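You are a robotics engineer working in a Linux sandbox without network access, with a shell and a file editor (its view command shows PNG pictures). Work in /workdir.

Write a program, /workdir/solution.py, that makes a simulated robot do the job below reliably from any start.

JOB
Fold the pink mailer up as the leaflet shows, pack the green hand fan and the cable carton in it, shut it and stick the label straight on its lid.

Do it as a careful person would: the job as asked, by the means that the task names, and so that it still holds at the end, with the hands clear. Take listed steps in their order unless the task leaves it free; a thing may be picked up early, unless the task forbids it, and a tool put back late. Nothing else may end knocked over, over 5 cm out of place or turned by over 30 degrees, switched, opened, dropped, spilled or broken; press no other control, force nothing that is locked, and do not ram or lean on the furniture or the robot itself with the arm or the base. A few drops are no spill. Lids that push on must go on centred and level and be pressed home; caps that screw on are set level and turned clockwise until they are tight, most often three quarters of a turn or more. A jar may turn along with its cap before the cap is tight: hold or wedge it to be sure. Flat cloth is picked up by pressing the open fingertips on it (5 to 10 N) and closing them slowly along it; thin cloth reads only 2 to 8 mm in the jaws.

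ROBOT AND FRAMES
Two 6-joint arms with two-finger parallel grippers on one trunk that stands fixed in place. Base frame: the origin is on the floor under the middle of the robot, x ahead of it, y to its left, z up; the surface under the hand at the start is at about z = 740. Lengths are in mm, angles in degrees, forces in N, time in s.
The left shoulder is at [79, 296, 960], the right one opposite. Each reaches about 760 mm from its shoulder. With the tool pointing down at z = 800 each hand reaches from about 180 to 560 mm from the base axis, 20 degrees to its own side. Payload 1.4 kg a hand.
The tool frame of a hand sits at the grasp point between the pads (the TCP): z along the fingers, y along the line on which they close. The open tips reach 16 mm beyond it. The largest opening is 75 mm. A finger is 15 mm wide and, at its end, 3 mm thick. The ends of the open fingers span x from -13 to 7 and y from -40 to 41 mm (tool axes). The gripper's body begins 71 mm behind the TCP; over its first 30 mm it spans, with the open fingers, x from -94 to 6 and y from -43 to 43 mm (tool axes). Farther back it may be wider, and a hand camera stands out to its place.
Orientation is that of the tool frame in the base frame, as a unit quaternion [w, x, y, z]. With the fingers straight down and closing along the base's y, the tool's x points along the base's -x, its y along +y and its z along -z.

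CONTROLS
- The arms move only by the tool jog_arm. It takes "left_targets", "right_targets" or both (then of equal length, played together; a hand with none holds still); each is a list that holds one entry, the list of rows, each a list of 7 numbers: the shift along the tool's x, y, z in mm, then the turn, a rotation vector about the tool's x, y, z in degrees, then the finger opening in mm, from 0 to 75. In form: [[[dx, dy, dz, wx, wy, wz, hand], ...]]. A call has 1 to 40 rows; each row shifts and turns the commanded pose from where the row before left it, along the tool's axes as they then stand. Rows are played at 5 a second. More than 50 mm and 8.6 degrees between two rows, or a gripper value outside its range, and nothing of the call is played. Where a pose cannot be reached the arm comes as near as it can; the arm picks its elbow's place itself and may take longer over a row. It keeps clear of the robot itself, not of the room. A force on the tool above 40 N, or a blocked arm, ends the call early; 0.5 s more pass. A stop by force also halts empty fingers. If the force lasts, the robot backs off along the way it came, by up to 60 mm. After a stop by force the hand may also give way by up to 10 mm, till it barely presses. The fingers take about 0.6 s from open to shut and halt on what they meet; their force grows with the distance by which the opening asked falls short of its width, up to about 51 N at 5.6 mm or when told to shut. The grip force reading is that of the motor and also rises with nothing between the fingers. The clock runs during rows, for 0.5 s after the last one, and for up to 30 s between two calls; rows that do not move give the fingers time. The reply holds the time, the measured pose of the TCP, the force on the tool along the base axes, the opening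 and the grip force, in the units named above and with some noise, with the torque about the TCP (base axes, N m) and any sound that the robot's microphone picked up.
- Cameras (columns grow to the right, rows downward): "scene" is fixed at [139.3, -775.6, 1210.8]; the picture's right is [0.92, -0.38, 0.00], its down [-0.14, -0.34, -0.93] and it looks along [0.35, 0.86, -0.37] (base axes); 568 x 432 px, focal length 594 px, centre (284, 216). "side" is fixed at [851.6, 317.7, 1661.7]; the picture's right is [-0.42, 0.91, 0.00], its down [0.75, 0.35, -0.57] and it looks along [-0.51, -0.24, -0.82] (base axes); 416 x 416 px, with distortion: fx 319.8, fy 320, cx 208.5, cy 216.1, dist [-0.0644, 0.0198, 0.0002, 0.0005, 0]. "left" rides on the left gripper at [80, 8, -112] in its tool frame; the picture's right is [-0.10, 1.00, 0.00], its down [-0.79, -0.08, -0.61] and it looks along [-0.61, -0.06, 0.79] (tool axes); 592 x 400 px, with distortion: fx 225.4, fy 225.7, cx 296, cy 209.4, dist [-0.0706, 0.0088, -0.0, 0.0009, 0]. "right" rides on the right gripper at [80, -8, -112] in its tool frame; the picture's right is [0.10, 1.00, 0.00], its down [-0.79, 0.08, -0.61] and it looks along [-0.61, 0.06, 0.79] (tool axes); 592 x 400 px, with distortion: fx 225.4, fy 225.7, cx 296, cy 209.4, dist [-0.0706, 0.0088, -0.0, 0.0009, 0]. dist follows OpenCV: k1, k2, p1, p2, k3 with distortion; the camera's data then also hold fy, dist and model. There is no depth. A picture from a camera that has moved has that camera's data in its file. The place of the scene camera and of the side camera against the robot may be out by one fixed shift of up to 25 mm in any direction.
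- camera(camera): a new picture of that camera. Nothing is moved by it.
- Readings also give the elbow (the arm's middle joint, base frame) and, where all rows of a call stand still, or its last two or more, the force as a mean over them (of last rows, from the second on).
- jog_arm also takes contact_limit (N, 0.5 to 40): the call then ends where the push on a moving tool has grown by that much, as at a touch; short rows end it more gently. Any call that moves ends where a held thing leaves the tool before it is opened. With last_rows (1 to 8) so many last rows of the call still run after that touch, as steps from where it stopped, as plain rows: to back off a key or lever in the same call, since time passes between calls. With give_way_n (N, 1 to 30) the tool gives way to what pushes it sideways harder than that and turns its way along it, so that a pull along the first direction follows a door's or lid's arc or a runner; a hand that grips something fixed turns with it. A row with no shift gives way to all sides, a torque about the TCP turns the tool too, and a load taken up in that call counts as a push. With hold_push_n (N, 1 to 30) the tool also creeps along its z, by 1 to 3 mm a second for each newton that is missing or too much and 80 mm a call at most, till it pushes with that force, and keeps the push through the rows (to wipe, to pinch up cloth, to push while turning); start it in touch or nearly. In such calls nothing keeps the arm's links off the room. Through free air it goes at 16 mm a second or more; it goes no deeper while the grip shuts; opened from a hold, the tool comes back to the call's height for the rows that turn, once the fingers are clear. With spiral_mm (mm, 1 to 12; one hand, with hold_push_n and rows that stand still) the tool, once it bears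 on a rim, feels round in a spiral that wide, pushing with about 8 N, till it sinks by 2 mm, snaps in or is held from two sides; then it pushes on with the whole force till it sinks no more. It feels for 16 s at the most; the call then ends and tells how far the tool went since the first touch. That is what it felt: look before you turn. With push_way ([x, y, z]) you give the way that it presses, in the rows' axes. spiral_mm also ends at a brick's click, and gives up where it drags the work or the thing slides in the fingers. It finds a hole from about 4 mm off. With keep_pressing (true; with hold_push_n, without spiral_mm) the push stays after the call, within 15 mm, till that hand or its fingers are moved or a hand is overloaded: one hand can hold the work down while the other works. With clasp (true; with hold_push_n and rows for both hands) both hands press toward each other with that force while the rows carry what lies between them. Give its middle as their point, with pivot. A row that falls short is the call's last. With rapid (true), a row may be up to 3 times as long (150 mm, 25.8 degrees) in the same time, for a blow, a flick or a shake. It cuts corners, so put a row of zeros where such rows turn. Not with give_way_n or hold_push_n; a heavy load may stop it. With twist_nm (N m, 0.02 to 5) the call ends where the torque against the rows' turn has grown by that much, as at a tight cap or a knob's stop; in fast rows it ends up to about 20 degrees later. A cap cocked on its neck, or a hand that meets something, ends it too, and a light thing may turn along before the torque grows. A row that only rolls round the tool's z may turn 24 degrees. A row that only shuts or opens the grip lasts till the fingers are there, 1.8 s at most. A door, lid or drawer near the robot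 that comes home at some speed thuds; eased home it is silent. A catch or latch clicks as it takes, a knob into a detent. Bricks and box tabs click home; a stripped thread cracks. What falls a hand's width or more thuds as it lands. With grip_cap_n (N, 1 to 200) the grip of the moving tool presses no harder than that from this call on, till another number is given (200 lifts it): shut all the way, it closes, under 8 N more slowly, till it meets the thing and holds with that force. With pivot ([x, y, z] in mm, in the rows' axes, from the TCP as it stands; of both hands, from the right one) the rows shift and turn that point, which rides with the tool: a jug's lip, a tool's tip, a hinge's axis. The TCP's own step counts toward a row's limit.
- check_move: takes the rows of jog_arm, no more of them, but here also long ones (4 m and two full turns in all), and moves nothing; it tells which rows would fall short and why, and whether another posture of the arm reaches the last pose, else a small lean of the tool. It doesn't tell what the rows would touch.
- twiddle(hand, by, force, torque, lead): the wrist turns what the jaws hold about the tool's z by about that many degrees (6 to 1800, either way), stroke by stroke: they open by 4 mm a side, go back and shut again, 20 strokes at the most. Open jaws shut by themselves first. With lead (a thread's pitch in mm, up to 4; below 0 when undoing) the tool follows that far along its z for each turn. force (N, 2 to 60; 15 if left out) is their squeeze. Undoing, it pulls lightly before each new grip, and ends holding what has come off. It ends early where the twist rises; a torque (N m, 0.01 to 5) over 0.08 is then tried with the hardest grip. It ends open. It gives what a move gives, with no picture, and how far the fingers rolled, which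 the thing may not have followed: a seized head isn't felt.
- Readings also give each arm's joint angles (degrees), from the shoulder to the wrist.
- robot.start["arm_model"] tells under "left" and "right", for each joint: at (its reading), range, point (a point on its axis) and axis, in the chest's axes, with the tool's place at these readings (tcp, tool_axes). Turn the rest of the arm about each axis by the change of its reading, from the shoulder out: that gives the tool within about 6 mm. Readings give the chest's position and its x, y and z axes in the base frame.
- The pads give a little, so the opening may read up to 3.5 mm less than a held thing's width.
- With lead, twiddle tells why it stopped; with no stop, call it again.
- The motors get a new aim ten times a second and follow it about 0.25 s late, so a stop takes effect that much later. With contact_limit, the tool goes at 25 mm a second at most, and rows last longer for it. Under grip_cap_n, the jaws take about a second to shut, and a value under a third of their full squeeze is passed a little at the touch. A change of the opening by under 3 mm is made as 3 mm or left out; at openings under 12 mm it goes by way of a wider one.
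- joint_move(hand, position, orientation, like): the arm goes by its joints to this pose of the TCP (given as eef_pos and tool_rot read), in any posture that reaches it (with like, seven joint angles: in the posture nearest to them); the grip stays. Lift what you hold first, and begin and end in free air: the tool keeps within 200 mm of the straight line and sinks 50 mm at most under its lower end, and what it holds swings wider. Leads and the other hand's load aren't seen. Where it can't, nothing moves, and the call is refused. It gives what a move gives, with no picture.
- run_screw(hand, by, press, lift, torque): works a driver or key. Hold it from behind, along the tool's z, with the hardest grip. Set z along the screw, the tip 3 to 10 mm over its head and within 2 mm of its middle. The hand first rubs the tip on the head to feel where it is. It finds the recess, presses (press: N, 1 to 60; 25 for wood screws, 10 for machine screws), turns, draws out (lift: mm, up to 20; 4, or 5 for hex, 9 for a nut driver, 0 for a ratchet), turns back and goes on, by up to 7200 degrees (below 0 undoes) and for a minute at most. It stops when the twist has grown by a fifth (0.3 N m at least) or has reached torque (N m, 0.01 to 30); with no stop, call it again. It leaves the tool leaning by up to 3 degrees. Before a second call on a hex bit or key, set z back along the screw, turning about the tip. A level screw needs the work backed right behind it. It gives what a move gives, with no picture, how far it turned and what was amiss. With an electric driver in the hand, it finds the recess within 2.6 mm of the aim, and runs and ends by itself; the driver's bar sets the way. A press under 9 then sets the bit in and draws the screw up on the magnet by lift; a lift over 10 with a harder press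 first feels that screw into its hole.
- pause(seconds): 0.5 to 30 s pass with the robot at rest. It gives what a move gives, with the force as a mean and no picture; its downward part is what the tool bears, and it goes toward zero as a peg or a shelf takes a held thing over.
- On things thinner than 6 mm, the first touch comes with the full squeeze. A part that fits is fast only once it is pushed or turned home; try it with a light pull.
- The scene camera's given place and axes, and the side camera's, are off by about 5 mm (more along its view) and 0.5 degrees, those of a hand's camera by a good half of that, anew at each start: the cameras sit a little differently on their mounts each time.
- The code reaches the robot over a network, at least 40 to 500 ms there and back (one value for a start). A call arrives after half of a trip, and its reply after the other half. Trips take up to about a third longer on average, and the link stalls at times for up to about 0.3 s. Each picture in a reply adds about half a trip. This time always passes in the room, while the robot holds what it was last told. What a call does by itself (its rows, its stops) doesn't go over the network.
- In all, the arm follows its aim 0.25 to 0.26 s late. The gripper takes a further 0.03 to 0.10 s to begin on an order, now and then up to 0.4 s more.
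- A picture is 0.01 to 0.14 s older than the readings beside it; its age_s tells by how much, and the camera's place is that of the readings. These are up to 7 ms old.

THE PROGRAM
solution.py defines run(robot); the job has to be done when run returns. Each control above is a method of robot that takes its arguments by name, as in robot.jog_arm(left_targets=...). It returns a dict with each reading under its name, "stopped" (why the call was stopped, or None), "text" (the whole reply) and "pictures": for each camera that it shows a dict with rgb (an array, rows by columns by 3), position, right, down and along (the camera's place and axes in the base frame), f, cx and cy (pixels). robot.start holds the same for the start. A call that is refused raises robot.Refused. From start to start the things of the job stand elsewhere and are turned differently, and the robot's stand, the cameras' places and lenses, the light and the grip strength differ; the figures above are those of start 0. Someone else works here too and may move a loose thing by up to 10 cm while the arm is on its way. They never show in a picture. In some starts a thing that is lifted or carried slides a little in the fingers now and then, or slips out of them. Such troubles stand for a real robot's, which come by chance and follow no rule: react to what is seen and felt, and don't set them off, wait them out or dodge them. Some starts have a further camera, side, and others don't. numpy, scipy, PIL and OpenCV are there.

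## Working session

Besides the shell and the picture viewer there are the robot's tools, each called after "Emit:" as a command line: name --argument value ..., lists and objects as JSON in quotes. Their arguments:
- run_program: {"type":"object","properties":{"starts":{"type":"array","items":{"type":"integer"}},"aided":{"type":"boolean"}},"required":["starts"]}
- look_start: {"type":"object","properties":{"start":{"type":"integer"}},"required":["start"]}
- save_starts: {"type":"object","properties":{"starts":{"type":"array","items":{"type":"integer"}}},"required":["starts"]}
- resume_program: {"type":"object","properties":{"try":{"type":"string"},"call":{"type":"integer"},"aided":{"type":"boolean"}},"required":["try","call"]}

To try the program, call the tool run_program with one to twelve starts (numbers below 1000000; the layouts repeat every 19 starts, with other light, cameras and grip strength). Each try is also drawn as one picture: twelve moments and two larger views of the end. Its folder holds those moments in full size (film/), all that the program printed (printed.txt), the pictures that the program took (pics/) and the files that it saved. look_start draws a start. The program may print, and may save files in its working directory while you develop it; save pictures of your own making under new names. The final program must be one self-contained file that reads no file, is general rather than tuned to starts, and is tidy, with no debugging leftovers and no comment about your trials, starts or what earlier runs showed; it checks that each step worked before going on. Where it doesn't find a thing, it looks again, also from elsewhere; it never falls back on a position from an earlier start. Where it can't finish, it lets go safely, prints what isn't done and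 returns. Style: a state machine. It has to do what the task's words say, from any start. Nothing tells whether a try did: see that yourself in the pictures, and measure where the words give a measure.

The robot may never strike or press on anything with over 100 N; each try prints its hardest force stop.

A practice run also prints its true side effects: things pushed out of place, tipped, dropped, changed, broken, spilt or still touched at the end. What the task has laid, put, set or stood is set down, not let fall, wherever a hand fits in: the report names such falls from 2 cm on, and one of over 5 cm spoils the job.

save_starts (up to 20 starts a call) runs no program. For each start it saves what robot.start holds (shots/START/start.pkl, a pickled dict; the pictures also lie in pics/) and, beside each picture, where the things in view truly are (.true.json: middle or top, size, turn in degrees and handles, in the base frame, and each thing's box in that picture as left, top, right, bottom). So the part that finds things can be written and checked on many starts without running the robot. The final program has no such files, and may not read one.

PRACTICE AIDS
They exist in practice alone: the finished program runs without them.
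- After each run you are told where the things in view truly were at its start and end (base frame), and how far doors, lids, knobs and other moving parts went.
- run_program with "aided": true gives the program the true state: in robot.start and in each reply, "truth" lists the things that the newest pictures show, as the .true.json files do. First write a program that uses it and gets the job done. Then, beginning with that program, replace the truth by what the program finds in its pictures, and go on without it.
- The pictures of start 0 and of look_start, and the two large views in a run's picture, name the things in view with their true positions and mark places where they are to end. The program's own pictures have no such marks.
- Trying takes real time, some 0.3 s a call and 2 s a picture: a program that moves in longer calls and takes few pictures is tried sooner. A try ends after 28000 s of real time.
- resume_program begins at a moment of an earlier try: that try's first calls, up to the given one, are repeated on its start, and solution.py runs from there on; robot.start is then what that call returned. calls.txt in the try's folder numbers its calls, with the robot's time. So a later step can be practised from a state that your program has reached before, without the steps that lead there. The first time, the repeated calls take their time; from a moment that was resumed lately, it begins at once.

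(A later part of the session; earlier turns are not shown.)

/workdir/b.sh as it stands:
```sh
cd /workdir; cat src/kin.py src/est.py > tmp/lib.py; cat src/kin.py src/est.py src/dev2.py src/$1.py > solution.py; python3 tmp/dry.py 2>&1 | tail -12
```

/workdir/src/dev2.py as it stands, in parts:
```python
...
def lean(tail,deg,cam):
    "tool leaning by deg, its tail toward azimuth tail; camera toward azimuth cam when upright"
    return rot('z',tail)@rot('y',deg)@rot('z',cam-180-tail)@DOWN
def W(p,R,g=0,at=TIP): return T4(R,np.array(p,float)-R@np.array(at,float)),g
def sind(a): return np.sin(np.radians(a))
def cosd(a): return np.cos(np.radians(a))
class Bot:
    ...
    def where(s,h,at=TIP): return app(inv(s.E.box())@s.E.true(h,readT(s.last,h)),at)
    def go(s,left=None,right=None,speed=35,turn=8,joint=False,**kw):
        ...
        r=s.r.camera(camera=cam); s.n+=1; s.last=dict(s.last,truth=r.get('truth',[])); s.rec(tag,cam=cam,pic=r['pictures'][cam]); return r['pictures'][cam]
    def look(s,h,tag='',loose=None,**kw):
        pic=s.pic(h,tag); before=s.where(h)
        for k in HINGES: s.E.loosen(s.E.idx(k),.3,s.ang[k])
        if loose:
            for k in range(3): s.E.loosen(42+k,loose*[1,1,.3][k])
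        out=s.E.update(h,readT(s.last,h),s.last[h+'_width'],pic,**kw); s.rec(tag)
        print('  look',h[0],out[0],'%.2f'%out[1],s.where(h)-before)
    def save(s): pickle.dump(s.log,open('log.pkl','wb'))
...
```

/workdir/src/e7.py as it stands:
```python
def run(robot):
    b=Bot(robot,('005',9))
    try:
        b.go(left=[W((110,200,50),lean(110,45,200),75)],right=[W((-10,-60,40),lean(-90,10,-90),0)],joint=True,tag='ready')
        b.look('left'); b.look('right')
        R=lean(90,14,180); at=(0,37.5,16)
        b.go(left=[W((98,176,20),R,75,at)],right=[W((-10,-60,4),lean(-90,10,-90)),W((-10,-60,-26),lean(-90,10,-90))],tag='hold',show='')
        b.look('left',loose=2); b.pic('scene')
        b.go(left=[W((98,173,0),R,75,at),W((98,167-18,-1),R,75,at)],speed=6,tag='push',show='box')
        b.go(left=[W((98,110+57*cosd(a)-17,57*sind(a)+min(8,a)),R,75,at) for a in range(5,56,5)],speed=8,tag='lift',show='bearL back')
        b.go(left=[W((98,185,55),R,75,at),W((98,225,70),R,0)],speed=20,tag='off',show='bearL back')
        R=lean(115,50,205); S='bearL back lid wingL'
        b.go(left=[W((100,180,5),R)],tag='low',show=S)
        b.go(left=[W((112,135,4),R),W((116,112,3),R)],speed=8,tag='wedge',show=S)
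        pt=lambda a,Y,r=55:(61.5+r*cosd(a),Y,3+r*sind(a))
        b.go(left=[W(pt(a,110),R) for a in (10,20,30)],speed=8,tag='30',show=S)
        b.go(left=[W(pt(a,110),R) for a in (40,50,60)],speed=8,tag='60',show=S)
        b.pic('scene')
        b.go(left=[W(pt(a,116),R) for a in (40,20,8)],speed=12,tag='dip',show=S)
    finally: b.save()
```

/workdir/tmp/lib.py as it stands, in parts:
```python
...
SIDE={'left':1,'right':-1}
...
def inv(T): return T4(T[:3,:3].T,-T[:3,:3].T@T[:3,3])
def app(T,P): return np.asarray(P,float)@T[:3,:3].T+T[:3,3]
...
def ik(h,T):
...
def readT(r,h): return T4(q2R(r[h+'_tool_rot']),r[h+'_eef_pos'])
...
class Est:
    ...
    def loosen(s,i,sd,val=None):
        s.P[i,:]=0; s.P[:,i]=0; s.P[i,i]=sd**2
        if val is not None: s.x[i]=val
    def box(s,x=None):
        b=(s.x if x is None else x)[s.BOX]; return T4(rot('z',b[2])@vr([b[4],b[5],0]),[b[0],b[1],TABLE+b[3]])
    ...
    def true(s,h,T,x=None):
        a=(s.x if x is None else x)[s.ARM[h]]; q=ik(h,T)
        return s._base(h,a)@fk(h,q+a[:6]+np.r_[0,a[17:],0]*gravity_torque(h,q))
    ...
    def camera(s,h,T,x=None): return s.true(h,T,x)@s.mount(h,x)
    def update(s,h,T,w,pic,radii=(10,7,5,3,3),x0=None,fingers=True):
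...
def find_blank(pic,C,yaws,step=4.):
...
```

Emit:
resume_program --try "runs/005_start2" --call 9 --aided true

```text
start 2: the program ran to its end; ended at 38 s after 15 calls; force stops 0; side effects: mb is still touched; picture: runs/016_start2/film.png
truly, at the start (base frame, mm): pink mailer middle [318.0, -10.0, 741.0], turned -92.0 degrees; green hand fan middle [248.0, 391.0, 761.0], turned -166.0 degrees; pink mailer inside top [322.0, -10.0, 743.0], turned -92.0 degrees; cable carton middle [532.0, 304.0, 749.0], turned -173.0 degrees; label middle [503.0, -377.0, 815.0], turned -97.0 degrees; pink mailer left inner wall middle [325.0, 222.0, 741.0], turned to 0.0 degrees (shut 90.0, open 0.0); pink mailer left wall top middle [324.0, 182.0, 741.0], turned to 0.0 degrees (shut 90.0, open 0.0); pink mailer left outer wall middle [322.0, 141.0, 741.0], turned to 0.0 degrees (shut 90.0, open 0.0); pink mailer left back ear middle [420.0, 125.0, 741.0], turned to 0.0 degrees (shut 90.0, open 0.0); pink mailer right front ear middle [216.0, -144.0, 741.0], turned to -0.0 degrees (shut 90.0, open 0.0); pink mailer right outer wall middle [313.0, -160.0, 741.0], turned to -0.0 degrees (shut 90.0, open 0.0); pink mailer left front ear middle [224.0, 131.0, 741.0], turned to -0.0 degrees (shut 90.0, open 0.0); pink mailer front wall middle [219.0, -7.0, 741.0], turned to 0.0 degrees (shut 90.0, open 0.0); pink mailer right wall top middle [312.0, -201.0, 741.0], turned to 0.0 degrees (shut 90.0, open 0.0); pink mailer right back ear middle [412.0, -150.0, 741.0], turned to 0.0 degrees (shut 90.0, open 0.0); pink mailer right inner wall middle [311.0, -242.0, 741.0], turned to 0.0 degrees (shut 90.0, open 0.0)
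truly, at the end (base frame, mm): pink mailer middle [318.0, -9.0, 741.0], turned -92.0 degrees; green hand fan middle [248.0, 391.0, 761.0], turned -166.0 degrees; pink mailer inside top [322.0, -10.0, 743.0], turned -92.0 degrees; cable carton middle [532.0, 304.0, 749.0], turned -173.0 degrees; label middle [503.0, -377.0, 815.0], turned -97.0 degrees; pink mailer left back ear middle [420.0, 125.0, 742.0], turned to -0.0 degrees (shut 90.0, open 0.0); pink mailer left lid wing middle [518.0, 115.0, 742.0], turned to -0.0 degrees (shut 90.0, open 0.0); pink mailer right outer wall middle [314.0, -160.0, 741.0], turned to 0.0 degrees (shut 90.0, open 0.0); pink mailer front wall middle [219.0, -6.0, 741.0], turned to 0.0 degrees (shut 90.0, open 0.0); pink mailer left outer wall middle [323.0, 141.0, 742.0], turned to 0.0 degrees (shut 90.0, open 0.0); pink mailer right front ear middle [216.0, -144.0, 742.0], turned to 0.0 degrees (shut 90.0, open 0.0); pink mailer back wall middle [417.0, -12.0, 741.0], turned to 0.0 degrees (shut 90.0, open 0.0); pink mailer left wall top middle [324.0, 182.0, 742.0], turned to -0.0 degrees (shut 90.0, open 0.0); pink mailer right back ear middle [412.0, -150.0, 742.0], turned to 0.0 degrees (shut 90.0, open 0.0); pink mailer right wall top middle [312.0, -201.0, 742.0], turned to -0.0 degrees (shut 90.0, open 0.0); pink mailer left inner wall middle [325.0, 223.0, 742.0], turned to -0.0 degrees (shut 90.0, open 0.0)
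truly, parts that move: pink mailer left inner wall turns from 90 (shut) to 0 (open) degrees: 0 at the start, 0 to 0 on the way, -0 at the end; pink mailer left wall top turns from 90 (shut) to 0 (open) degrees: 0 at the start, 0 to 0 on the way, -0 at the end; pink mailer left outer wall turns from 90 (shut) to 0 (open) degrees: 0 at the start, 0 to 0 on the way, 0 at the end; pink mailer left back ear turns from 90 (shut) to 0 (open) degrees: 0 at the start, 0 to 0 on the way, -0 at the end; pink mailer right front ear turns from 90 (shut) to 0 (open) degrees: -0 at the start, -0 to -0 on the way, 0 at the end; pink mailer right outer wall turns from 90 (shut) to 0 (open) degrees: -0 at the start, -0 to -0 on the way, 0 at the end; pink mailer left front ear turns from 90 (shut) to 0 (open) degrees: -0 at the start, -0 to -0 on the way, -0 at the end; pink mailer front wall turns from 90 (shut) to 0 (open) degrees: 0 at the start, 0 to 0 on the way, 0 at the end
  look l 184 0.20 [-0.2 -0.2 -0.6]
  look r 165 0.17 [-0.2  0.   0.3]
#13 hold l[ 97 140  30] e[-1  0  1] F[ 0  1 -1] w75 r[ -8 -59   2] e[ 2  1 28] F[-3 -4 20] w0
  look l 181 0.18 [-0.7 -0.2 -0.2]
#16 push l[ 98 127   8] e[ 0 14  0] F[-6  4  2] w75 [318.0, -9.0, 741.0, -2.0, 0]
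#17 lift l[97 94 58] e[-1  5 -6] F[ 0  0 -1] w75 bearL=-0 back=0
#18 off l[ 99 227  67] e[ 1  2 -3] F[0 0 0] w0 bearL=-0 back=0
#19 low l[101 180   5] e[1 0 0] F[1 0 0] w0 bearL=-0 back=0 lid=-0 wingL=-0
#20 wedge l[115 112   4] e[-1  0  1] F[1 1 2] w0 bearL=-0 back=0 lid=0 wingL=-0
#21 30 l[109 109  29] e[ 0 -1 -1] F[ 1  1 -2] w0 bearL=-0 back=0 lid=0 wingL=-0
#22 60 l[ 89 111  49] e[ 0  1 -2] F[ 0  0 -1] w0 bearL=-0 back=0 lid=0 wingL=-0
#24 dip l[115 116  10] e[-1  0 -1] F[-2 -1  1] w0 bearL=-0 back=0 lid=0 wingL=-0
```

```bash
cd /workdir; cat >> src/dev2.py <<'EOF'
    def calibrate(s):
        E=s.E
        for h in H:
            pic=s.r.start['pictures'][h]; T=readT(s.r.start,h); b,sc=find_blank(pic,E.camera(h,T),np.arange(-45,46,3.))
            if h=='left':
                for k in range(3): E.loosen(42+k,[30,30,5][k],b[k])
            x0=E.x.copy(); x0[42:45]=b; E.update(h,T,75,pic,(16,12,8,5,3,3),x0)
        for k in range(3):
            w={}
            for h in H:
                g=SIDE[h]; w[h]=[W(*[((0,150*g,110),lean(90*g,40,180)),((40,170*g,90),lean(0,5,100*g)),((-30,110*g,90),lean(90*g,10,140*g))][k],75)]
            s.go(**w,joint=True,tag='cal')
            for h in H: s.look(h,'cal',quiet=True)
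EOF
sed -i "s/def look(s,h,tag='',loose=None,\*\*kw)/def look(s,h,tag='',loose=None,quiet=False,**kw)/; s/^        print('  look'/        if not quiet: print('  look'/" src/dev2.py
cat > src/e8.py <<'EOF'
def run(robot):
    b=Bot(robot)
    try:
        b.calibrate()
        R=lean(90,14,180); at=(0,37.5,16)
        b.go(left=[W((98,176,30),R,75,at)],right=[W((-10,-60,20),lean(-90,10,-90))],tag='hold',joint=True)
        b.go(right=[W((-10,-60,2),lean(-90,10,-90)),W((-10,-60,-30),lean(-90,10,-90))],tag='hold',speed=10)
        b.pic('scene')
        for face,tilts in (('pad',(7,14,22)),('out',(11,17))):
          for tilt in tilts:
            R=lean(90,tilt,180); at,g=((0,37.5,16),75) if face=='pad' else ((0,-3,16),0); res=''
            b.go(left=[W((98,176,30),R,75,(0,37.5,16))]); b.look('left',loose=2,quiet=True)
            for z in (-2,-7):
              for push in (10,18,27):
                if b.ang['bearL']>.3: b.go(left=[W((98,155,16),R,g,at),W((98,155,-3),R,g,at),W((98,155,14),R,g,at)],speed=10)
                b.go(left=[W((98,172,14),R,g,at)]*2+[W((98,171,z),R,g,at),W((98,167-push,z),R,g,at)],speed=7); p=b.where('left',at)
                b.go(left=[W((98,167-push,15),R,g,at)],speed=6); res+=f" | z{z} p{push}: {p[1]-167:.0f},{p[2]:.0f} -> {b.ang['bearL']:.0f}"
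                b.go(left=[W((98,167-push,8),R,g,at),W((98,176,14),R,g,at)],speed=12)
            print(face,tilt,res)
    finally: b.save()
EOF
sh b.sh e8
```

```text
dry ok
'hold' table -2 r f-1
```

Emit:
run_program --starts '[21,40]' --aided true

```text
start 21: the program ran to its end; ended at 269 s after 135 calls; force stops 0; side effects: mb is still touched; picture: runs/017_start21/film.png
truly, at the start (base frame, mm): pink mailer middle [318.0, -10.0, 741.0], turned -92.0 degrees; green hand fan middle [248.0, 391.0, 761.0], turned -166.0 degrees; pink mailer inside top [322.0, -10.0, 743.0], turned -92.0 degrees; cable carton middle [532.0, 304.0, 749.0], turned -173.0 degrees; label middle [503.0, -377.0, 815.0], turned -97.0 degrees; pink mailer right front ear middle [216.0, -144.0, 741.0], turned to -0.0 degrees (shut 90.0, open 0.0); pink mailer right outer wall middle [313.0, -160.0, 741.0], turned to -0.0 degrees (shut 90.0, open 0.0); pink mailer right wall top middle [312.0, -201.0, 741.0], turned to 0.0 degrees (shut 90.0, open 0.0); pink mailer front wall middle [219.0, -7.0, 741.0], turned to 0.0 degrees (shut 90.0, open 0.0); pink mailer left wall top middle [324.0, 182.0, 741.0], turned to 0.0 degrees (shut 90.0, open 0.0); pink mailer left inner wall middle [325.0, 222.0, 741.0], turned to 0.0 degrees (shut 90.0, open 0.0); pink mailer left outer wall middle [322.0, 141.0, 741.0], turned to 0.0 degrees (shut 90.0, open 0.0); pink mailer left front ear middle [224.0, 131.0, 741.0], turned to -0.0 degrees (shut 90.0, open 0.0); pink mailer right inner wall middle [311.0, -242.0, 741.0], turned to 0.0 degrees (shut 90.0, open 0.0); pink mailer right back ear middle [412.0, -150.0, 741.0], turned to 0.0 degrees (shut 90.0, open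 0.0); pink mailer back wall middle [417.0, -12.0, 741.0], turned to -0.0 degrees (shut 90.0, open 0.0)
truly, at the end (base frame, mm): pink mailer middle [319.0, -9.0, 741.0], turned -92.0 degrees; green hand fan middle [248.0, 391.0, 761.0], turned -166.0 degrees; pink mailer inside top [323.0, -9.0, 743.0], turned -92.0 degrees; cable carton middle [532.0, 304.0, 749.0], turned -173.0 degrees; label middle [503.0, -377.0, 815.0], turned -97.0 degrees; pink mailer left back ear middle [421.0, 126.0, 742.0], turned to 0.6 degrees (shut 90.0, open 0.0); pink mailer right outer wall middle [315.0, -160.0, 742.0], turned to 0.0 degrees (shut 90.0, open 0.0); pink mailer left wall top middle [325.0, 183.0, 742.0], turned to -0.0 degrees (shut 90.0, open 0.0); pink mailer left outer wall middle [324.0, 142.0, 742.0], turned to 0.0 degrees (shut 90.0, open 0.0); pink mailer left inner wall middle [326.0, 223.0, 742.0], turned to -0.0 degrees (shut 90.0, open 0.0); pink mailer front wall middle [221.0, -6.0, 741.0], turned to 0.0 degrees (shut 90.0, open 0.0); pink mailer left lid wing middle [520.0, 116.0, 742.0], turned to -0.0 degrees (shut 90.0, open 0.0); pink mailer right front ear middle [218.0, -144.0, 742.0], turned to 0.0 degrees (shut 90.0, open 0.0); pink mailer back wall middle [419.0, -12.0, 742.0], turned to 0.0 degrees (shut 90.0, open 0.0); pink mailer right back ear middle [413.0, -149.0, 742.0], turned to 0.0 degrees (shut 90.0, open 0.0); pink mailer right wall top middle [314.0, -201.0, 742.0], turned to -0.0 degrees (shut 90.0, open 0.0)
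truly, parts that move: pink mailer right front ear turns from 90 (shut) to 0 (open) degrees: -0 at the start, -0 to -0 on the way, 0 at the end; pink mailer right outer wall turns from 90 (shut) to 0 (open) degrees: -0 at the start, -0 to -0 on the way, 0 at the end; pink mailer right wall top turns from 90 (shut) to 0 (open) degrees: 0 at the start, 0 to 0 on the way, -0 at the end; pink mailer front wall turns from 90 (shut) to 0 (open) degrees: 0 at the start, 0 to 0 on the way, 0 at the end; pink mailer left wall top turns from 90 (shut) to 0 (open) degrees: 0 at the start, 0 to 0 on the way, -0 at the end; pink mailer left inner wall turns from 90 (shut) to 0 (open) degrees: 0 at the start, 0 to 0 on the way, -0 at the end; pink mailer left outer wall turns from 90 (shut) to 0 (open) degrees: 0 at the start, 0 to 0 on the way, 0 at the end; pink mailer left front ear turns from 90 (shut) to 0 (open) degrees: -0 at the start, -0 to -0 on the way, -0 at the end
pad 7  | z-2 p10: -2,-0 -> 1 | z-2 p18: -3,-0 -> 0 | z-2 p27: -4,-0 -> 10 | z-7 p10: 0,-0 -> 1 | z-7 p18: -3,-0 -> 9 | z-7 p27: -3,-0 -> 10
pad 14  | z-2 p10: -3,0 -> 1 | z-2 p18: -3,-0 -> 9 | z-2 p27: -4,-0 -> 8 | z-7 p10: 2,-0 -> 0 | z-7 p18: -3,-1 -> 0 | z-7 p27: -4,-0 -> 8
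pad 22  | z-2 p10: -3,0 -> 1 | z-2 p18: -3,-0 -> 1 | z-2 p27: -4,-0 -> 7 | z-7 p10: 3,-1 -> -0 | z-7 p18: -3,-1 -> 1 | z-7 p27: -4,-1 -> 7
out 11  | z-2 p10: -3,0 -> 1 | z-2 p18: -4,-0 -> 1 | z-2 p27: -5,-0 -> 7 | z-7 p10: 3,-1 -> -0 | z-7 p18: -2,-1 -> 0 | z-7 p27: -5,-1 -> 6
out 17  | z-2 p10: -3,0 -> -0 | z-2 p18: -4,0 -> 0 | z-2 p27: -5,-0 -> 6 | z-7 p10: -3,-0 -> 0 | z-7 p18: -4,-0 -> 1 | z-7 p27: -5,-0 -> 8

start 40: the program ran to its end; ended at 269 s after 134 calls; force stops 0; side effects: mb is still touched; picture: runs/017_start40/film.png
truly, at the start (base frame, mm): pink mailer middle [318.0, -10.0, 741.0], turned -92.0 degrees; green hand fan middle [248.0, 391.0, 761.0], turned -166.0 degrees; pink mailer inside top [322.0, -10.0, 743.0], turned -92.0 degrees; cable carton middle [532.0, 304.0, 749.0], turned -173.0 degrees; label middle [503.0, -377.0, 815.0], turned -97.0 degrees; pink mailer left inner wall middle [325.0, 222.0, 741.0], turned to 0.0 degrees (shut 90.0, open 0.0); pink mailer left wall top middle [324.0, 182.0, 741.0], turned to 0.0 degrees (shut 90.0, open 0.0); pink mailer right outer wall middle [313.0, -160.0, 741.0], turned to -0.0 degrees (shut 90.0, open 0.0); pink mailer left outer wall middle [322.0, 141.0, 741.0], turned to 0.0 degrees (shut 90.0, open 0.0); pink mailer right back ear middle [412.0, -150.0, 741.0], turned to 0.0 degrees (shut 90.0, open 0.0); pink mailer right wall top middle [312.0, -201.0, 741.0], turned to 0.0 degrees (shut 90.0, open 0.0); pink mailer right front ear middle [216.0, -144.0, 741.0], turned to -0.0 degrees (shut 90.0, open 0.0); pink mailer back wall middle [417.0, -12.0, 741.0], turned to -0.0 degrees (shut 90.0, open 0.0); pink mailer left back ear middle [420.0, 125.0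, 741.0], turned to 0.0 degrees (shut 90.0, open 0.0); pink mailer front wall middle [219.0, -7.0, 741.0], turned to 0.0 degrees (shut 90.0, open 0.0); pink mailer left front ear middle [224.0, 131.0, 741.0], turned to -0.0 degrees (shut 90.0, open 0.0)
truly, at the end (base frame, mm): pink mailer middle [320.0, -9.0, 741.0], turned -92.0 degrees; green hand fan middle [248.0, 391.0, 761.0], turned -166.0 degrees; pink mailer inside top [324.0, -9.0, 743.0], turned -92.0 degrees; cable carton middle [532.0, 304.0, 749.0], turned -173.0 degrees; label middle [503.0, -377.0, 815.0], turned -97.0 degrees; pink mailer left back ear middle [421.0, 126.0, 742.0], turned to 0.2 degrees (shut 90.0, open 0.0); pink mailer right outer wall middle [315.0, -160.0, 742.0], turned to 0.0 degrees (shut 90.0, open 0.0); pink mailer left wall top middle [325.0, 183.0, 742.0], turned to -0.0 degrees (shut 90.0, open 0.0); pink mailer left outer wall middle [324.0, 142.0, 741.0], turned to 0.0 degrees (shut 90.0, open 0.0); pink mailer left inner wall middle [326.0, 223.0, 742.0], turned to -0.0 degrees (shut 90.0, open 0.0); pink mailer front wall middle [221.0, -6.0, 741.0], turned to 0.0 degrees (shut 90.0, open 0.0); pink mailer right front ear middle [218.0, -144.0, 742.0], turned to 0.0 degrees (shut 90.0, open 0.0); pink mailer left lid wing middle [520.0, 116.0, 742.0], turned to -0.0 degrees (shut 90.0, open 0.0); pink mailer back wall middle [419.0, -11.0, 741.0], turned to 0.0 degrees (shut 90.0, open 0.0); pink mailer right back ear middle [413.0, -149.0, 742.0], turned to 0.0 degrees (shut 90.0, open 0.0); pink mailer right wall top middle [314.0, -200.0, 742.0], turned to -0.0 degrees (shut 90.0, open 0.0)
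truly, parts that move: pink mailer left inner wall turns from 90 (shut) to 0 (open) degrees: 0 at the start, 0 to 0 on the way, -0 at the end; pink mailer left wall top turns from 90 (shut) to 0 (open) degrees: 0 at the start, 0 to 0 on the way, -0 at the end; pink mailer right outer wall turns from 90 (shut) to 0 (open) degrees: -0 at the start, -0 to -0 on the way, 0 at the end; pink mailer left outer wall turns from 90 (shut) to 0 (open) degrees: 0 at the start, 0 to 0 on the way, 0 at the end; pink mailer right back ear turns from 90 (shut) to 0 (open) degrees: 0 at the start, 0 to 0 on the way, 0 at the end; pink mailer right wall top turns from 90 (shut) to 0 (open) degrees: 0 at the start, 0 to 0 on the way, -0 at the end; pink mailer right front ear turns from 90 (shut) to 0 (open) degrees: -0 at the start, -0 to -0 on the way, 0 at the end; pink mailer back wall turns from 90 (shut) to 0 (open) degrees: -0 at the start, -0 to -0 on the way, 0 at the end
pad 7  | z-2 p10: -2,0 -> 1 | z-2 p18: -2,0 -> 8 | z-2 p27: -3,0 -> 10 | z-7 p10: -1,-0 -> 1 | z-7 p18: -2,-0 -> -0 | z-7 p27: -3,-0 -> 10
pad 14  | z-2 p10: -3,0 -> 1 | z-2 p18: -4,0 -> 0 | z-2 p27: -5,0 -> 9 | z-7 p10: 1,-0 -> 1 | z-7 p18: -4,-0 -> 0 | z-7 p27: -5,-0 -> 7
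pad 22  | z-2 p10: -3,0 -> 0 | z-2 p18: -4,-0 -> 1 | z-2 p27: -5,-0 -> 6 | z-7 p10: 2,-0 -> -0 | z-7 p18: 1,-0 -> -0 | z-7 p27: -5,-0 -> 6
out 11  | z-2 p10: -3,-0 -> 1 | z-2 p18: -4,-1 -> 1 | z-2 p27: -4,-1 -> 6 | z-7 p10: 2,-1 -> 1 | z-7 p18: -3,-1 -> 1 | z-7 p27: -4,-1 -> 4
out 17  | z-2 p10: -2,0 -> -0 | z-2 p18: -5,-0 -> 1 | z-2 p27: -6,0 -> 6 | z-7 p10: 2,-0 -> 0 | z-7 p18: -5,-0 -> 1 | z-7 p27: -6,-1 -> 8
```

```bash
cd /workdir
python3 - <<'EOF'
s=open('/workdir/src/e7.py').read()
s=s.replace("R=lean(90,14,180)","R=lean(90,10,180)").replace("W((98,173,0),R,75,at),W((98,167-18,-1),R,75,at)","W((98,172,-3),R,75,at),W((98,167-28,-3),R,75,at)").replace("110+57*cosd(a)-17,","110+57*cosd(a)-28+a/7,").replace("-26),lean","-30),lean")
open('/workdir/src/e7.py','w').write(s)
EOF
sh b.sh e7
```

```text
dry ok
'hold' table -2 r f-1
```

Emit:
resume_program --try "runs/005_start2" --call 9 --aided true

```text
start 2: the program ran to its end; ended at 39 s after 15 calls; force stops 0; side effects: mb is still touched; picture: runs/018_start2/film.png
truly, at the start (base frame, mm): pink mailer middle [318.0, -10.0, 741.0], turned -92.0 degrees; green hand fan middle [248.0, 391.0, 761.0], turned -166.0 degrees; pink mailer inside top [322.0, -10.0, 743.0], turned -92.0 degrees; cable carton middle [532.0, 304.0, 749.0], turned -173.0 degrees; label middle [503.0, -377.0, 815.0], turned -97.0 degrees; pink mailer left inner wall middle [325.0, 222.0, 741.0], turned to 0.0 degrees (shut 90.0, open 0.0); pink mailer left wall top middle [324.0, 182.0, 741.0], turned to 0.0 degrees (shut 90.0, open 0.0); pink mailer left outer wall middle [322.0, 141.0, 741.0], turned to 0.0 degrees (shut 90.0, open 0.0); pink mailer left back ear middle [420.0, 125.0, 741.0],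 turned to 0.0 degrees (shut 90.0, open 0.0); pink mailer right front ear middle [216.0, -144.0, 741.0], turned to -0.0 degrees (shut 90.0, open 0.0); pink mailer right outer wall middle [313.0, -160.0, 741.0], turned to -0.0 degrees (shut 90.0, open 0.0); pink mailer left front ear middle [224.0, 131.0, 741.0], turned to -0.0 degrees (shut 90.0, open 0.0); pink mailer front wall middle [219.0, -7.0, 741.0], turned to 0.0 degrees (shut 90.0, open 0.0); pink mailer right wall top middle [312.0, -201.0, 741.0], turned to 0.0 degrees (shut 90.0, open 0.0); pink mailer right back ear middle [412.0, -150.0, 741.0], turned to 0.0 degrees (shut 90.0, open 0.0); pink mailer right inner wall middle [311.0, -242.0, 741.0], turned to 0.0 degrees (shut 90.0, open 0.0)
truly, at the end (base frame, mm): pink mailer middle [318.0, -9.0, 741.0], turned -92.0 degrees; green hand fan middle [248.0, 391.0, 761.0], turned -166.0 degrees; pink mailer inside top [322.0, -10.0, 743.0], turned -92.0 degrees; cable carton middle [532.0, 304.0, 749.0], turned -173.0 degrees; label middle [503.0, -377.0, 815.0], turned -97.0 degrees; pink mailer left back ear middle [420.0, 125.0, 742.0], turned to 1.9 degrees (shut 90.0, open 0.0); pink mailer left lid wing middle [518.0, 115.0, 742.0], turned to 0.0 degrees (shut 90.0, open 0.0); pink mailer right outer wall middle [314.0, -160.0, 741.0], turned to 0.0 degrees (shut 90.0, open 0.0); pink mailer front wall middle [219.0, -6.0, 741.0], turned to 0.0 degrees (shut 90.0, open 0.0); pink mailer left outer wall middle [323.0, 142.0, 742.0], turned to 0.0 degrees (shut 90.0, open 0.0); pink mailer right front ear middle [216.0, -144.0, 742.0], turned to 0.0 degrees (shut 90.0, open 0.0); pink mailer back wall middle [417.0, -12.0, 741.0], turned to 0.0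 degrees (shut 90.0, open 0.0); pink mailer left wall top middle [324.0, 182.0, 742.0], turned to -0.0 degrees (shut 90.0, open 0.0); pink mailer right wall top middle [312.0, -201.0, 742.0], turned to -0.0 degrees (shut 90.0, open 0.0); pink mailer right back ear middle [412.0, -150.0, 742.0], turned to 0.0 degrees (shut 90.0, open 0.0); pink mailer left inner wall middle [325.0, 223.0, 742.0], turned to -0.0 degrees (shut 90.0, open 0.0)
truly, parts that move: pink mailer left inner wall turns from 90 (shut) to 0 (open) degrees: 0 at the start, 0 to 0 on the way, -0 at the end; pink mailer left wall top turns from 90 (shut) to 0 (open) degrees: 0 at the start, 0 to 0 on the way, -0 at the end; pink mailer left outer wall turns from 90 (shut) to 0 (open) degrees: 0 at the start, 0 to 0 on the way, 0 at the end; pink mailer left back ear turns from 90 (shut) to 0 (open) degrees: 0 at the start, 0 to 2.1 on the way, 1.9 at the end; pink mailer right front ear turns from 90 (shut) to 0 (open) degrees: -0 at the start, -0 to -0 on the way, 0 at the end; pink mailer right outer wall turns from 90 (shut) to 0 (open) degrees: -0 at the start, -0 to -0 on the way, 0 at the end; pink mailer left front ear turns from 90 (shut) to 0 (open) degrees: -0 at the start, -0 to -0 on the way, -0 at the end; pink mailer front wall turns from 90 (shut) to 0 (open) degrees: 0 at the start, 0 to 0 on the way, 0 at the end
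  look l 184 0.18 [-0.4 -0.4 -0.3]
  look r 164 0.19 [-0.2  0.1  0.2]
#13 hold l[ 97 139  27] e[-1  0  1] F[ 3  0 -1] w75 r[ -9 -59   1] e[ 1  1 31] F[-5 -6 28] w0
  look l 171 0.18 [-1.   0.4 -0.4]
#16 push l[ 98 126   4] e[ 0 24  1] F[-2  5  2] w75 [318.0, -9.0, 741.0, -2.0, 0]
#17 lift l[98 90 56] e[ 0  4 -6] F[-1  1 -1] w75 bearL=2 back=0
#18 off l[ 99 227  68] e[ 1  2 -2] F[ 2 -1  0] w0 bearL=2 back=0
#19 low l[100 180   5] e[0 0 0] F[1 0 2] w0 bearL=2 back=0 lid=-0 wingL=-0
#20 wedge l[115 113   5] e[-1  1  2] F[-1  0  1] w0 bearL=2 back=0 lid=-0 wingL=0
#21 30 l[109 109  28] e[-1 -1 -2] F[ 1  0 -1] w0 bearL=2 back=0 lid=-0 wingL=0
#22 60 l[ 88 111  48] e[-1  1 -2] F[ 1  0 -1] w0 bearL=2 back=0 lid=-0 wingL=0
#24 dip l[114 115  10] e[-2 -1 -1] F[0 0 2] w0 bearL=2 back=0 lid=-0 wingL=0
```

```bash
cd /workdir/tmp; cat > t1.py <<'EOF'
from lib import *
E=Est()
for run in ('017_start21','011_start2','012_start2'):
    L=pickle.load(open(f'/workdir/runs/{run}/log.pkl','rb')); h='left' if run[:3]=='017' else 'right'; s=SIDE[h]
    for p,l in zip(L,L[1:]):
        a=[t['now'] for t in l['r'].get('truth',[]) if t['name'].endswith(h+' back ear')]
        if not a or a[0]<4 or 'cam' in l or (run[:3]!='017' and l['n']>47): continue
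        E.x=l['x']; w=l['cmd'][h][1]; at=(0,s*(37.5 if w>10 else -3),16); f=lambda T:app(inv(E.box())@E.true(h,T),at)
        U=inv(E.box())@E.true(h,readT(l['r'],h))
        print(l['n'],'w',w,'tilt %.0f'%np.degrees(np.arccos(-U[2,2])),'before',f(readT(p['r'],h))[1:],'after',f(readT(l['r'],h))[1:],'cmd',f(l['cmd'][h][0])[1:],'ear',a[0],'end',np.array([110+57*np.cos(np.radians(a[0])),1.5+57*np.sin(np.radians(a[0]))]),'F',np.array(l['r'][h+'_ft_force']))
EOF
python3 t1.py
```

```text
23 w 75 tilt 3 before [163.5  -0.4] after [163.2  10.8] cmd [140.  15.] ear 10.0 end [166.1  11.4] F [ 1.4  4.  -1.9]
31 w 75 tilt 4 before [164.4  -0.4] after [164.2  10.2] cmd [149.  15.] ear 9.3 end [166.3  10.7] F [ 0.3  2.4 -1.3]
35 w 75 tilt 3 before [163.9  -0.4] after [163.3  10.3] cmd [140.  15.] ear 9.5 end [166.2  10.9] F [ 0.7  3.8 -1.9]
45 w 75 tilt 12 before [163.7  -0.4] after [163.5   9.3] cmd [149.  15.] ear 9.0 end [166.3  10.4] F [-2.3  2.6  0. ]
48 w 75 tilt 10 before [163.   -0.1] after [162.6   9.1] cmd [140.  15.] ear 8.1 end [166.4   9.5] F [ 0.6  3.1 -1.5]
60 w 75 tilt 10 before [162.9  -0.4] after [163.    8.7] cmd [140.  15.] ear 8.2 end [166.4   9.6] F [-3.3  5.1 -1.3]
74 w 75 tilt 19 before [162.8  -0.4] after [162.7   7.7] cmd [140.  15.] ear 6.7 end [166.6   8.2] F [ 0.5  5.1 -1.6]
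85 w 75 tilt 18 before [162.8  -0.6] after [162.8   7.8] cmd [140.  15.] ear 7.2 end [166.6   8.6] F [ 1.1  3.2 -0.4]
99 w 0 tilt 8 before [162.4  -0.3] after [162.1   7.7] cmd [140.  15.] ear 7.0 end [166.6   8.4] F [ 1.   4.5 -1.6]
110 w 0 tilt 7 before [162.4  -0.9] after [162.5   6.3] cmd [140.  15.] ear 5.7 end [166.7   7.2] F [ 0.6  3.1 -1.3]
123 w 0 tilt 14 before [162.2  -0. ] after [161.9   7. ] cmd [140.  15.] ear 6.1 end [166.7   7.6] F [ 0.5  4.7 -1.2]
134 w 0 tilt 13 before [161.9  -0.3] after [161.8   8.3] cmd [140.  15.] ear 7.9 end [166.5   9.3] F [ 0.4  4.7 -1.1]
30 w 0 tilt 8 before [-163.1    1.1] after [-162.2   11.5] cmd [-143.8   18.5] ear 9.3 end [166.3  10.7] F [ 0.3 -4.6 -1.7]
45 w 75 tilt 11 before [-164.4    0.7] after [-162.8   12.2] cmd [-143.8   18.5] ear 11.4 end [165.9  12.8] F [ 0.3 -3.6 -1.2]
46 w 75 tilt 10 before [-162.8   12.2] after [-156.9   27.5] cmd [-129.    31.9] ear 28.4 end [160.1  28.6] F [ 0.  -5.4  0.7]
47 w 75 tilt 15 before [-156.9   27.5] after [-181.4   13.1] cmd [-179.9   16.4] ear 10.8 end [166.   12.2] F [ 4.5  1.8 -1. ]
```

```bash
cd /workdir/tmp; cat > t1.py <<'EOF'
from lib import *
E=Est()
L=pickle.load(open(f'/workdir/runs/012_start2/log.pkl','rb')); h='right'
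for l in L[:15]:
    a=[t['now'] for t in l['r'].get('truth',[]) if t['name'].endswith(h+' back ear')]
    E.x=l['x']; f=lambda T:app(inv(E.box())@E.true(h,T),(0,0,16))
    print(l['n'],a,f(readT(l['r'],h)),f(readT(l['r'],h))-f(l['cmd'][h][0]),l['r'][h+'_ft_force'],l['r'][h+'_wrist_torque'],(ik(h,readT(l['r'],h))-ik(h,l['cmd'][h][0])))
L=pickle.load(open(f'/workdir/runs/018_start2/log.pkl','rb'))
for l in L:
  if l['n'] in (16,):
    for h in H: print(l['n'],l['r'][h+'_ft_force'],l['r'][h+'_wrist_torque'],(ik(h,readT(l['r'],h))-ik(h,l['cmd'][h][0])),ik(h,readT(l['r'],h)))
EOF
python3 t1.py
```

```text
47 [51.1] [  89.9 -107.5   53. ] [ -0.1 -13.1  -8.4] [3.3, -2.0, -2.0] [-0.08, -0.07, 0.06] [-0.6  0.7  0.4  0.3  2.6 -1. ]
48 [22.2] [  89.1 -223.4   61.9] [-0.9  0.3 -2.8] [1.6, 0.5, -0.5] [-0.01, 0.06, 0.0] [ 0.2  0.2  0.4 -0.6  0.2  0.1]
49 [22.2] [  89.  -186.7    7.7] [-1.   0.4  1.9] [-3.4, 1.7, 1.7] [0.02, 0.03, -0.03] [ 0.2 -0.6  0.4  0.   0.2  0.1]
50 [50.1] [  88.2 -137.6   29.8] [-1.8 -4.5 -4.5] [-0.3, -1.7, 2.1] [-0.09, 0.06, -0.02] [-0.4  0.5  0.   0.5  0.6 -0.8]
51 [24.1] [  88.4 -154.4    5.6] [-1.6 -1.2 -1. ] [-1.1, -0.6, 0.3] [-0.05, 0.01, -0.03] [ 0.1 -0.1  0.   0.5  0.7 -0.2]
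52 [62.3] [  88.9 -128.2   34.1] [-1.1 -5.2 -4.4] [0.8, -1.6, -1.0] [0.03, -0.03, 0.04] [-0.5  0.2  0.4 -0.1  0.7 -0.6]
53 [29.4] [  87.3 -153.2    6.5] [-2.7  0.  -0.2] [-0.4, 0.1, 0.3] [-0.02, 0.03, -0.02] [ 0.2 -0.4  0.6 -0.1  0.4 -0.2]
54 [79.8] [  89.2 -117.2   36.8] [-0.8 -5.1 -3.1] [5.0, -2.6, -2.2] [0.02, 0.01, 0.04] [-0.4  0.2 -0.1  0.9  1.  -0.6]
55 [38.8] [  87.  -153.4    7.7] [-3.  -0.2  1.1] [-1.8, 0.0, 1.5] [0.0, 0.0, -0.04] [-0.  -0.4  0.6  0.2  0.   0. ]
56 [97.8] [  89.5 -106.    35. ] [-0.5 -4.8 -3.4] [0.6, -2.2, -0.6] [-0.05, -0.02, 0.0] [-0.5  0.3  0.   0.5  0.6 -0.8]
57 [48.9] [  88.8 -154.5    6.7] [-1.2 -1.3  0.1] [-2.0, 0.7, 1.0] [0.02, 0.01, -0.03] [-0.1 -0.2  0.3  0.1  0.1 -0.4]
58 [114.7] [ 91.6 -94.7  35.8] [ 1.6 -3.6  1.5] [-1.8, -0.5, 2.0] [-0.04, -0.01, -0.02] [-0.5 -0.4 -0.   0.5  0.3 -0.7]
59 [58.4] [  88.8 -153.7    6.4] [-1.2 -0.5 -0.2] [-1.7, 1.2, 0.9] [-0.04, 0.01, -0.02] [ 0.1 -0.1  0.   0.4  0.3 -0.3]
60 [133.2] [ 90.6 -86.2  27.4] [ 0.6 -3.8 -0.2] [1.0, -2.5, 1.1] [0.0, 0.01, 0.05] [-0.4 -0.3  0.2  0.2  0.4 -0.8]
61 [68.3] [  87.1 -154.3    7.5] [-2.9 -1.1  0.9] [-1.4, 1.1, 0.4] [-0.03, 0.0, -0.02] [-0.1 -0.4  0.4  0.5  0.2 -0.4]
16 [-1.8, 5.3, 1.9] [0.05, -0.05, -0.05] [-1.6 -0.6  0.7  1.8  3.1 -1.5] [21.6 46.8 90.1 37.8 79.5 22.6]
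16 [-5.4, -3.7, 26.3] [-0.28, 0.2, 0.0] [ 0.1 -5.3 -1.1  6.1  0.5  0.5] [ 47.4  30.4 120.   17.5  84.  -43.1]
```

```bash
cd /workdir; cat > src/e9.py <<'EOF'
def run(robot):
    b=Bot(robot,('018',16))
    try:
        R=lean(90,10,180); at=(0,37.5,16)
        for a in (2,4,6,8,10,12,14,16,16,16,18,20,23,26,30,35,40,45,50,55):
            b.go(left=[W((98,110+57*cosd(a)-28+a/7,57*sind(a)+min(8,a)),R,75,at)],speed=8,tag='lift'); e=b.ang['bearL']
            print(a,'%.1f'%b.last['time_s'],e,b.where('left',at)-[98,110+57*cosd(e),1.5+57*sind(e)],b.last['left_ft_force'])
            if e<3 and a>10: break
    finally: b.save()
EOF
sh b.sh e9
```

```text
dry ok
```

Emit:
resume_program --try "runs/018_start2" --call 16 --aided true

```text
start 2: the program ran to its end; ended at 41 s after 20 calls; force stops 0; side effects: mb is still touched; picture: runs/019_start2/film.png
truly, at the start (base frame, mm): pink mailer middle [318.0, -10.0, 741.0], turned -92.0 degrees; green hand fan middle [248.0, 391.0, 761.0], turned -166.0 degrees; pink mailer inside top [322.0, -10.0, 743.0], turned -92.0 degrees; cable carton middle [532.0, 304.0, 749.0], turned -173.0 degrees; label middle [503.0, -377.0, 815.0], turned -97.0 degrees; pink mailer left inner wall middle [325.0, 222.0, 741.0], turned to 0.0 degrees (shut 90.0, open 0.0); pink mailer left wall top middle [324.0, 182.0, 741.0], turned to 0.0 degrees (shut 90.0, open 0.0); pink mailer left outer wall middle [322.0, 141.0, 741.0], turned to 0.0 degrees (shut 90.0, open 0.0); pink mailer left back ear middle [420.0, 125.0, 741.0], turned to 0.0 degrees (shut 90.0, open 0.0); pink mailer right front ear middle [216.0, -144.0, 741.0], turned to -0.0 degrees (shut 90.0, open 0.0); pink mailer right outer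 wall middle [313.0, -160.0, 741.0], turned to -0.0 degrees (shut 90.0, open 0.0); pink mailer left front ear middle [224.0, 131.0, 741.0], turned to -0.0 degrees (shut 90.0, open 0.0); pink mailer front wall middle [219.0, -7.0, 741.0], turned to 0.0 degrees (shut 90.0, open 0.0); pink mailer right wall top middle [312.0, -201.0, 741.0], turned to 0.0 degrees (shut 90.0, open 0.0); pink mailer right back ear middle [412.0, -150.0, 741.0], turned to 0.0 degrees (shut 90.0, open 0.0); pink mailer right inner wall middle [311.0, -242.0, 741.0], turned to 0.0 degrees (shut 90.0, open 0.0)
truly, at the end (base frame, mm): pink mailer middle [318.0, -9.0, 741.0], turned -92.0 degrees; green hand fan middle [248.0, 391.0, 761.0], turned -166.0 degrees; pink mailer inside top [322.0, -10.0, 743.0], turned -92.0 degrees; cable carton middle [532.0, 304.0, 749.0], turned -173.0 degrees; label middle [503.0, -377.0, 815.0], turned -97.0 degrees; pink mailer left back ear middle [420.0, 125.0, 743.0], turned to 3.2 degrees (shut 90.0, open 0.0); pink mailer right outer wall middle [314.0, -160.0, 741.0], turned to 0.0 degrees (shut 90.0, open 0.0); pink mailer front wall middle [219.0, -7.0, 741.0], turned to 0.0 degrees (shut 90.0, open 0.0); pink mailer back wall middle [417.0, -12.0, 741.0], turned to 0.0 degrees (shut 90.0, open 0.0); pink mailer right front ear middle [216.0, -144.0, 742.0], turned to 0.0 degrees (shut 90.0, open 0.0); pink mailer left lid wing middle [518.0, 115.0, 742.0], turned to -0.0 degrees (shut 90.0, open 0.0); pink mailer right wall top middle [312.0, -201.0, 742.0], turned to -0.0 degrees (shut 90.0, open 0.0); pink mailer right back ear middle [412.0, -150.0, 742.0], turned to 0.0 degrees (shut 90.0, open 0.0); pink mailer left outer wall middle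 [323.0, 141.0, 741.0], turned to 0.0 degrees (shut 90.0, open 0.0); pink mailer left wall top middle [324.0, 182.0, 742.0], turned to -0.0 degrees (shut 90.0, open 0.0); pink mailer lid middle [515.0, -15.0, 742.0], turned to -0.0 degrees (shut 90.0, open 0.0)
truly, parts that move: pink mailer left inner wall turns from 90 (shut) to 0 (open) degrees: 0 at the start, 0 to 0 on the way, -0 at the end; pink mailer left wall top turns from 90 (shut) to 0 (open) degrees: 0 at the start, 0 to 0 on the way, -0 at the end; pink mailer left outer wall turns from 90 (shut) to 0 (open) degrees: 0 at the start, 0 to 0 on the way, 0 at the end; pink mailer left back ear turns from 90 (shut) to 0 (open) degrees: 0 at the start, 0 to 18.7 on the way, 3.2 at the end; pink mailer right front ear turns from 90 (shut) to 0 (open) degrees: -0 at the start, -0 to -0 on the way, 0 at the end; pink mailer right outer wall turns from 90 (shut) to 0 (open) degrees: -0 at the start, -0 to -0 on the way, 0 at the end; pink mailer left front ear turns from 90 (shut) to 0 (open) degrees: -0 at the start, -0 to -0 on the way, -0 at the end; pink mailer front wall turns from 90 (shut) to 0 (open) degrees: 0 at the start, 0 to 0 on the way, 0 at the end
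2 21.9 0.0 [-0.3 -4.1 -0.3] [3.8, 5.0, -0.7]
4 22.9 2.2 [-0.5 -4.1 -0.5] [1.5, 4.8, -1.6]
6 23.9 5.2 [-0.4 -3.6 -0.4] [0.0, 4.5, -1.3]
8 25.0 9.4 [-0.3 -3.7 -0.2] [0.9, 2.9, -0.8]
10 26.1 11.1 [-0.6 -3.3 -0.5] [-1.7, 4.4, -1.4]
12 27.0 13.0 [-0.5 -3.7 -0.4] [-0.5, 3.2, -1.1]
14 28.1 14.5 [-0.4 -3.5 -0.6] [0.7, 3.4, -0.6]
16 29.1 16.3 [-0.3 -3.3 -0.1] [1.5, 3.1, -1.0]
16 30.1 16.3 [-0.4 -3.4 -0.3] [0.9, 4.5, -1.4]
16 31.1 16.4 [-0.4 -3.4 -0.3] [0.5, 4.3, -1.5]
18 32.2 18.7 [-0.5 -3.3 -0.2] [-0.5, 3.3, -1.6]
20 33.3 3.2 [ -5.3 -20.7  18.7] [0.5, -0.4, -0.8]
23 34.3 3.2 [ -4.1 -24.2  21. ] [0.4, 0.1, -0.5]
26 35.2 3.2 [ -2.8 -25.3  23.6] [0.5, 0.4, -0.8]
30 36.2 3.2 [ -3.  -25.8  27.5] [0.1, 0.1, -0.6]
35 37.2 3.2 [ -1.6 -28.7  32.1] [0.2, -0.8, 0.0]
40 38.3 3.2 [ -1.6 -31.3  35.5] [0.2, 0.2, -1.5]
45 39.3 3.2 [ -1.9 -33.6  39.7] [-2.2, 1.1, -0.2]
50 40.3 3.2 [ -1.6 -36.8  42.9] [2.4, -1.0, -1.4]
55 41.4 3.2 [ -1.9 -40.1  45.4] [-0.8, -0.2, 0.4]
```

```bash
cd /workdir; cat > src/e7.py <<'EOF'
def run(robot):
    b=Bot(robot,('018',16))
    try:
        R=lean(90,18,180); at=(0,37.5,16)
        b.go(left=[W((98,167-50,-3),R,75,at)],speed=8,tag='push',show='box')
        for aa in ((5,10,15),(20,25,30),(35,40),(45,50)):
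            b.go(left=[W((98,110+57*cosd(a)-50*cosd(a/2),57*sind(a)+min(8,a)-10*sind(a)),R,75,at) for a in aa],speed=8,tag='lift',show='bearL back')
        b.go(left=[W((98,185,55),R,75,at),W((98,225,70),R,0)],speed=20,tag='off',show='bearL back')
        R=lean(115,50,205); S='bearL back lid wingL'
        b.go(left=[W((100,180,5),R)],tag='low',show=S)
        b.go(left=[W((112,135,4),R),W((116,110,3),R)],speed=8,tag='wedge',show=S)
        pt=lambda a,Y,r=55:(61.5+r*cosd(a),Y,3+r*sind(a))
        b.go(left=[W(pt(a,106),R) for a in (10,20,30)],speed=8,tag='30',show=S)
        b.go(left=[W(pt(a,106),R) for a in (40,50,60)],speed=8,tag='60',show=S)
        b.pic('scene')
        b.go(left=[W(pt(a,116),R) for a in (40,20,8)],speed=12,tag='dip',show=S)
        b.go(left=[W((100,220,60),R)],tag='away',show=S)
        R=lean(-90,10,-90)
        for z in (-30,-12):
            b.go(right=[W((-10,-60,z),R),W((-10,-10,z),R)],speed=10,tag='drag',show='box')
            b.go(right=[W((-10,-60,z),R)],speed=10,tag='drag',show='box')
    finally: b.save()
EOF
sh b.sh e7
```

```text
dry ok
'drag' table -2 r f-1
```

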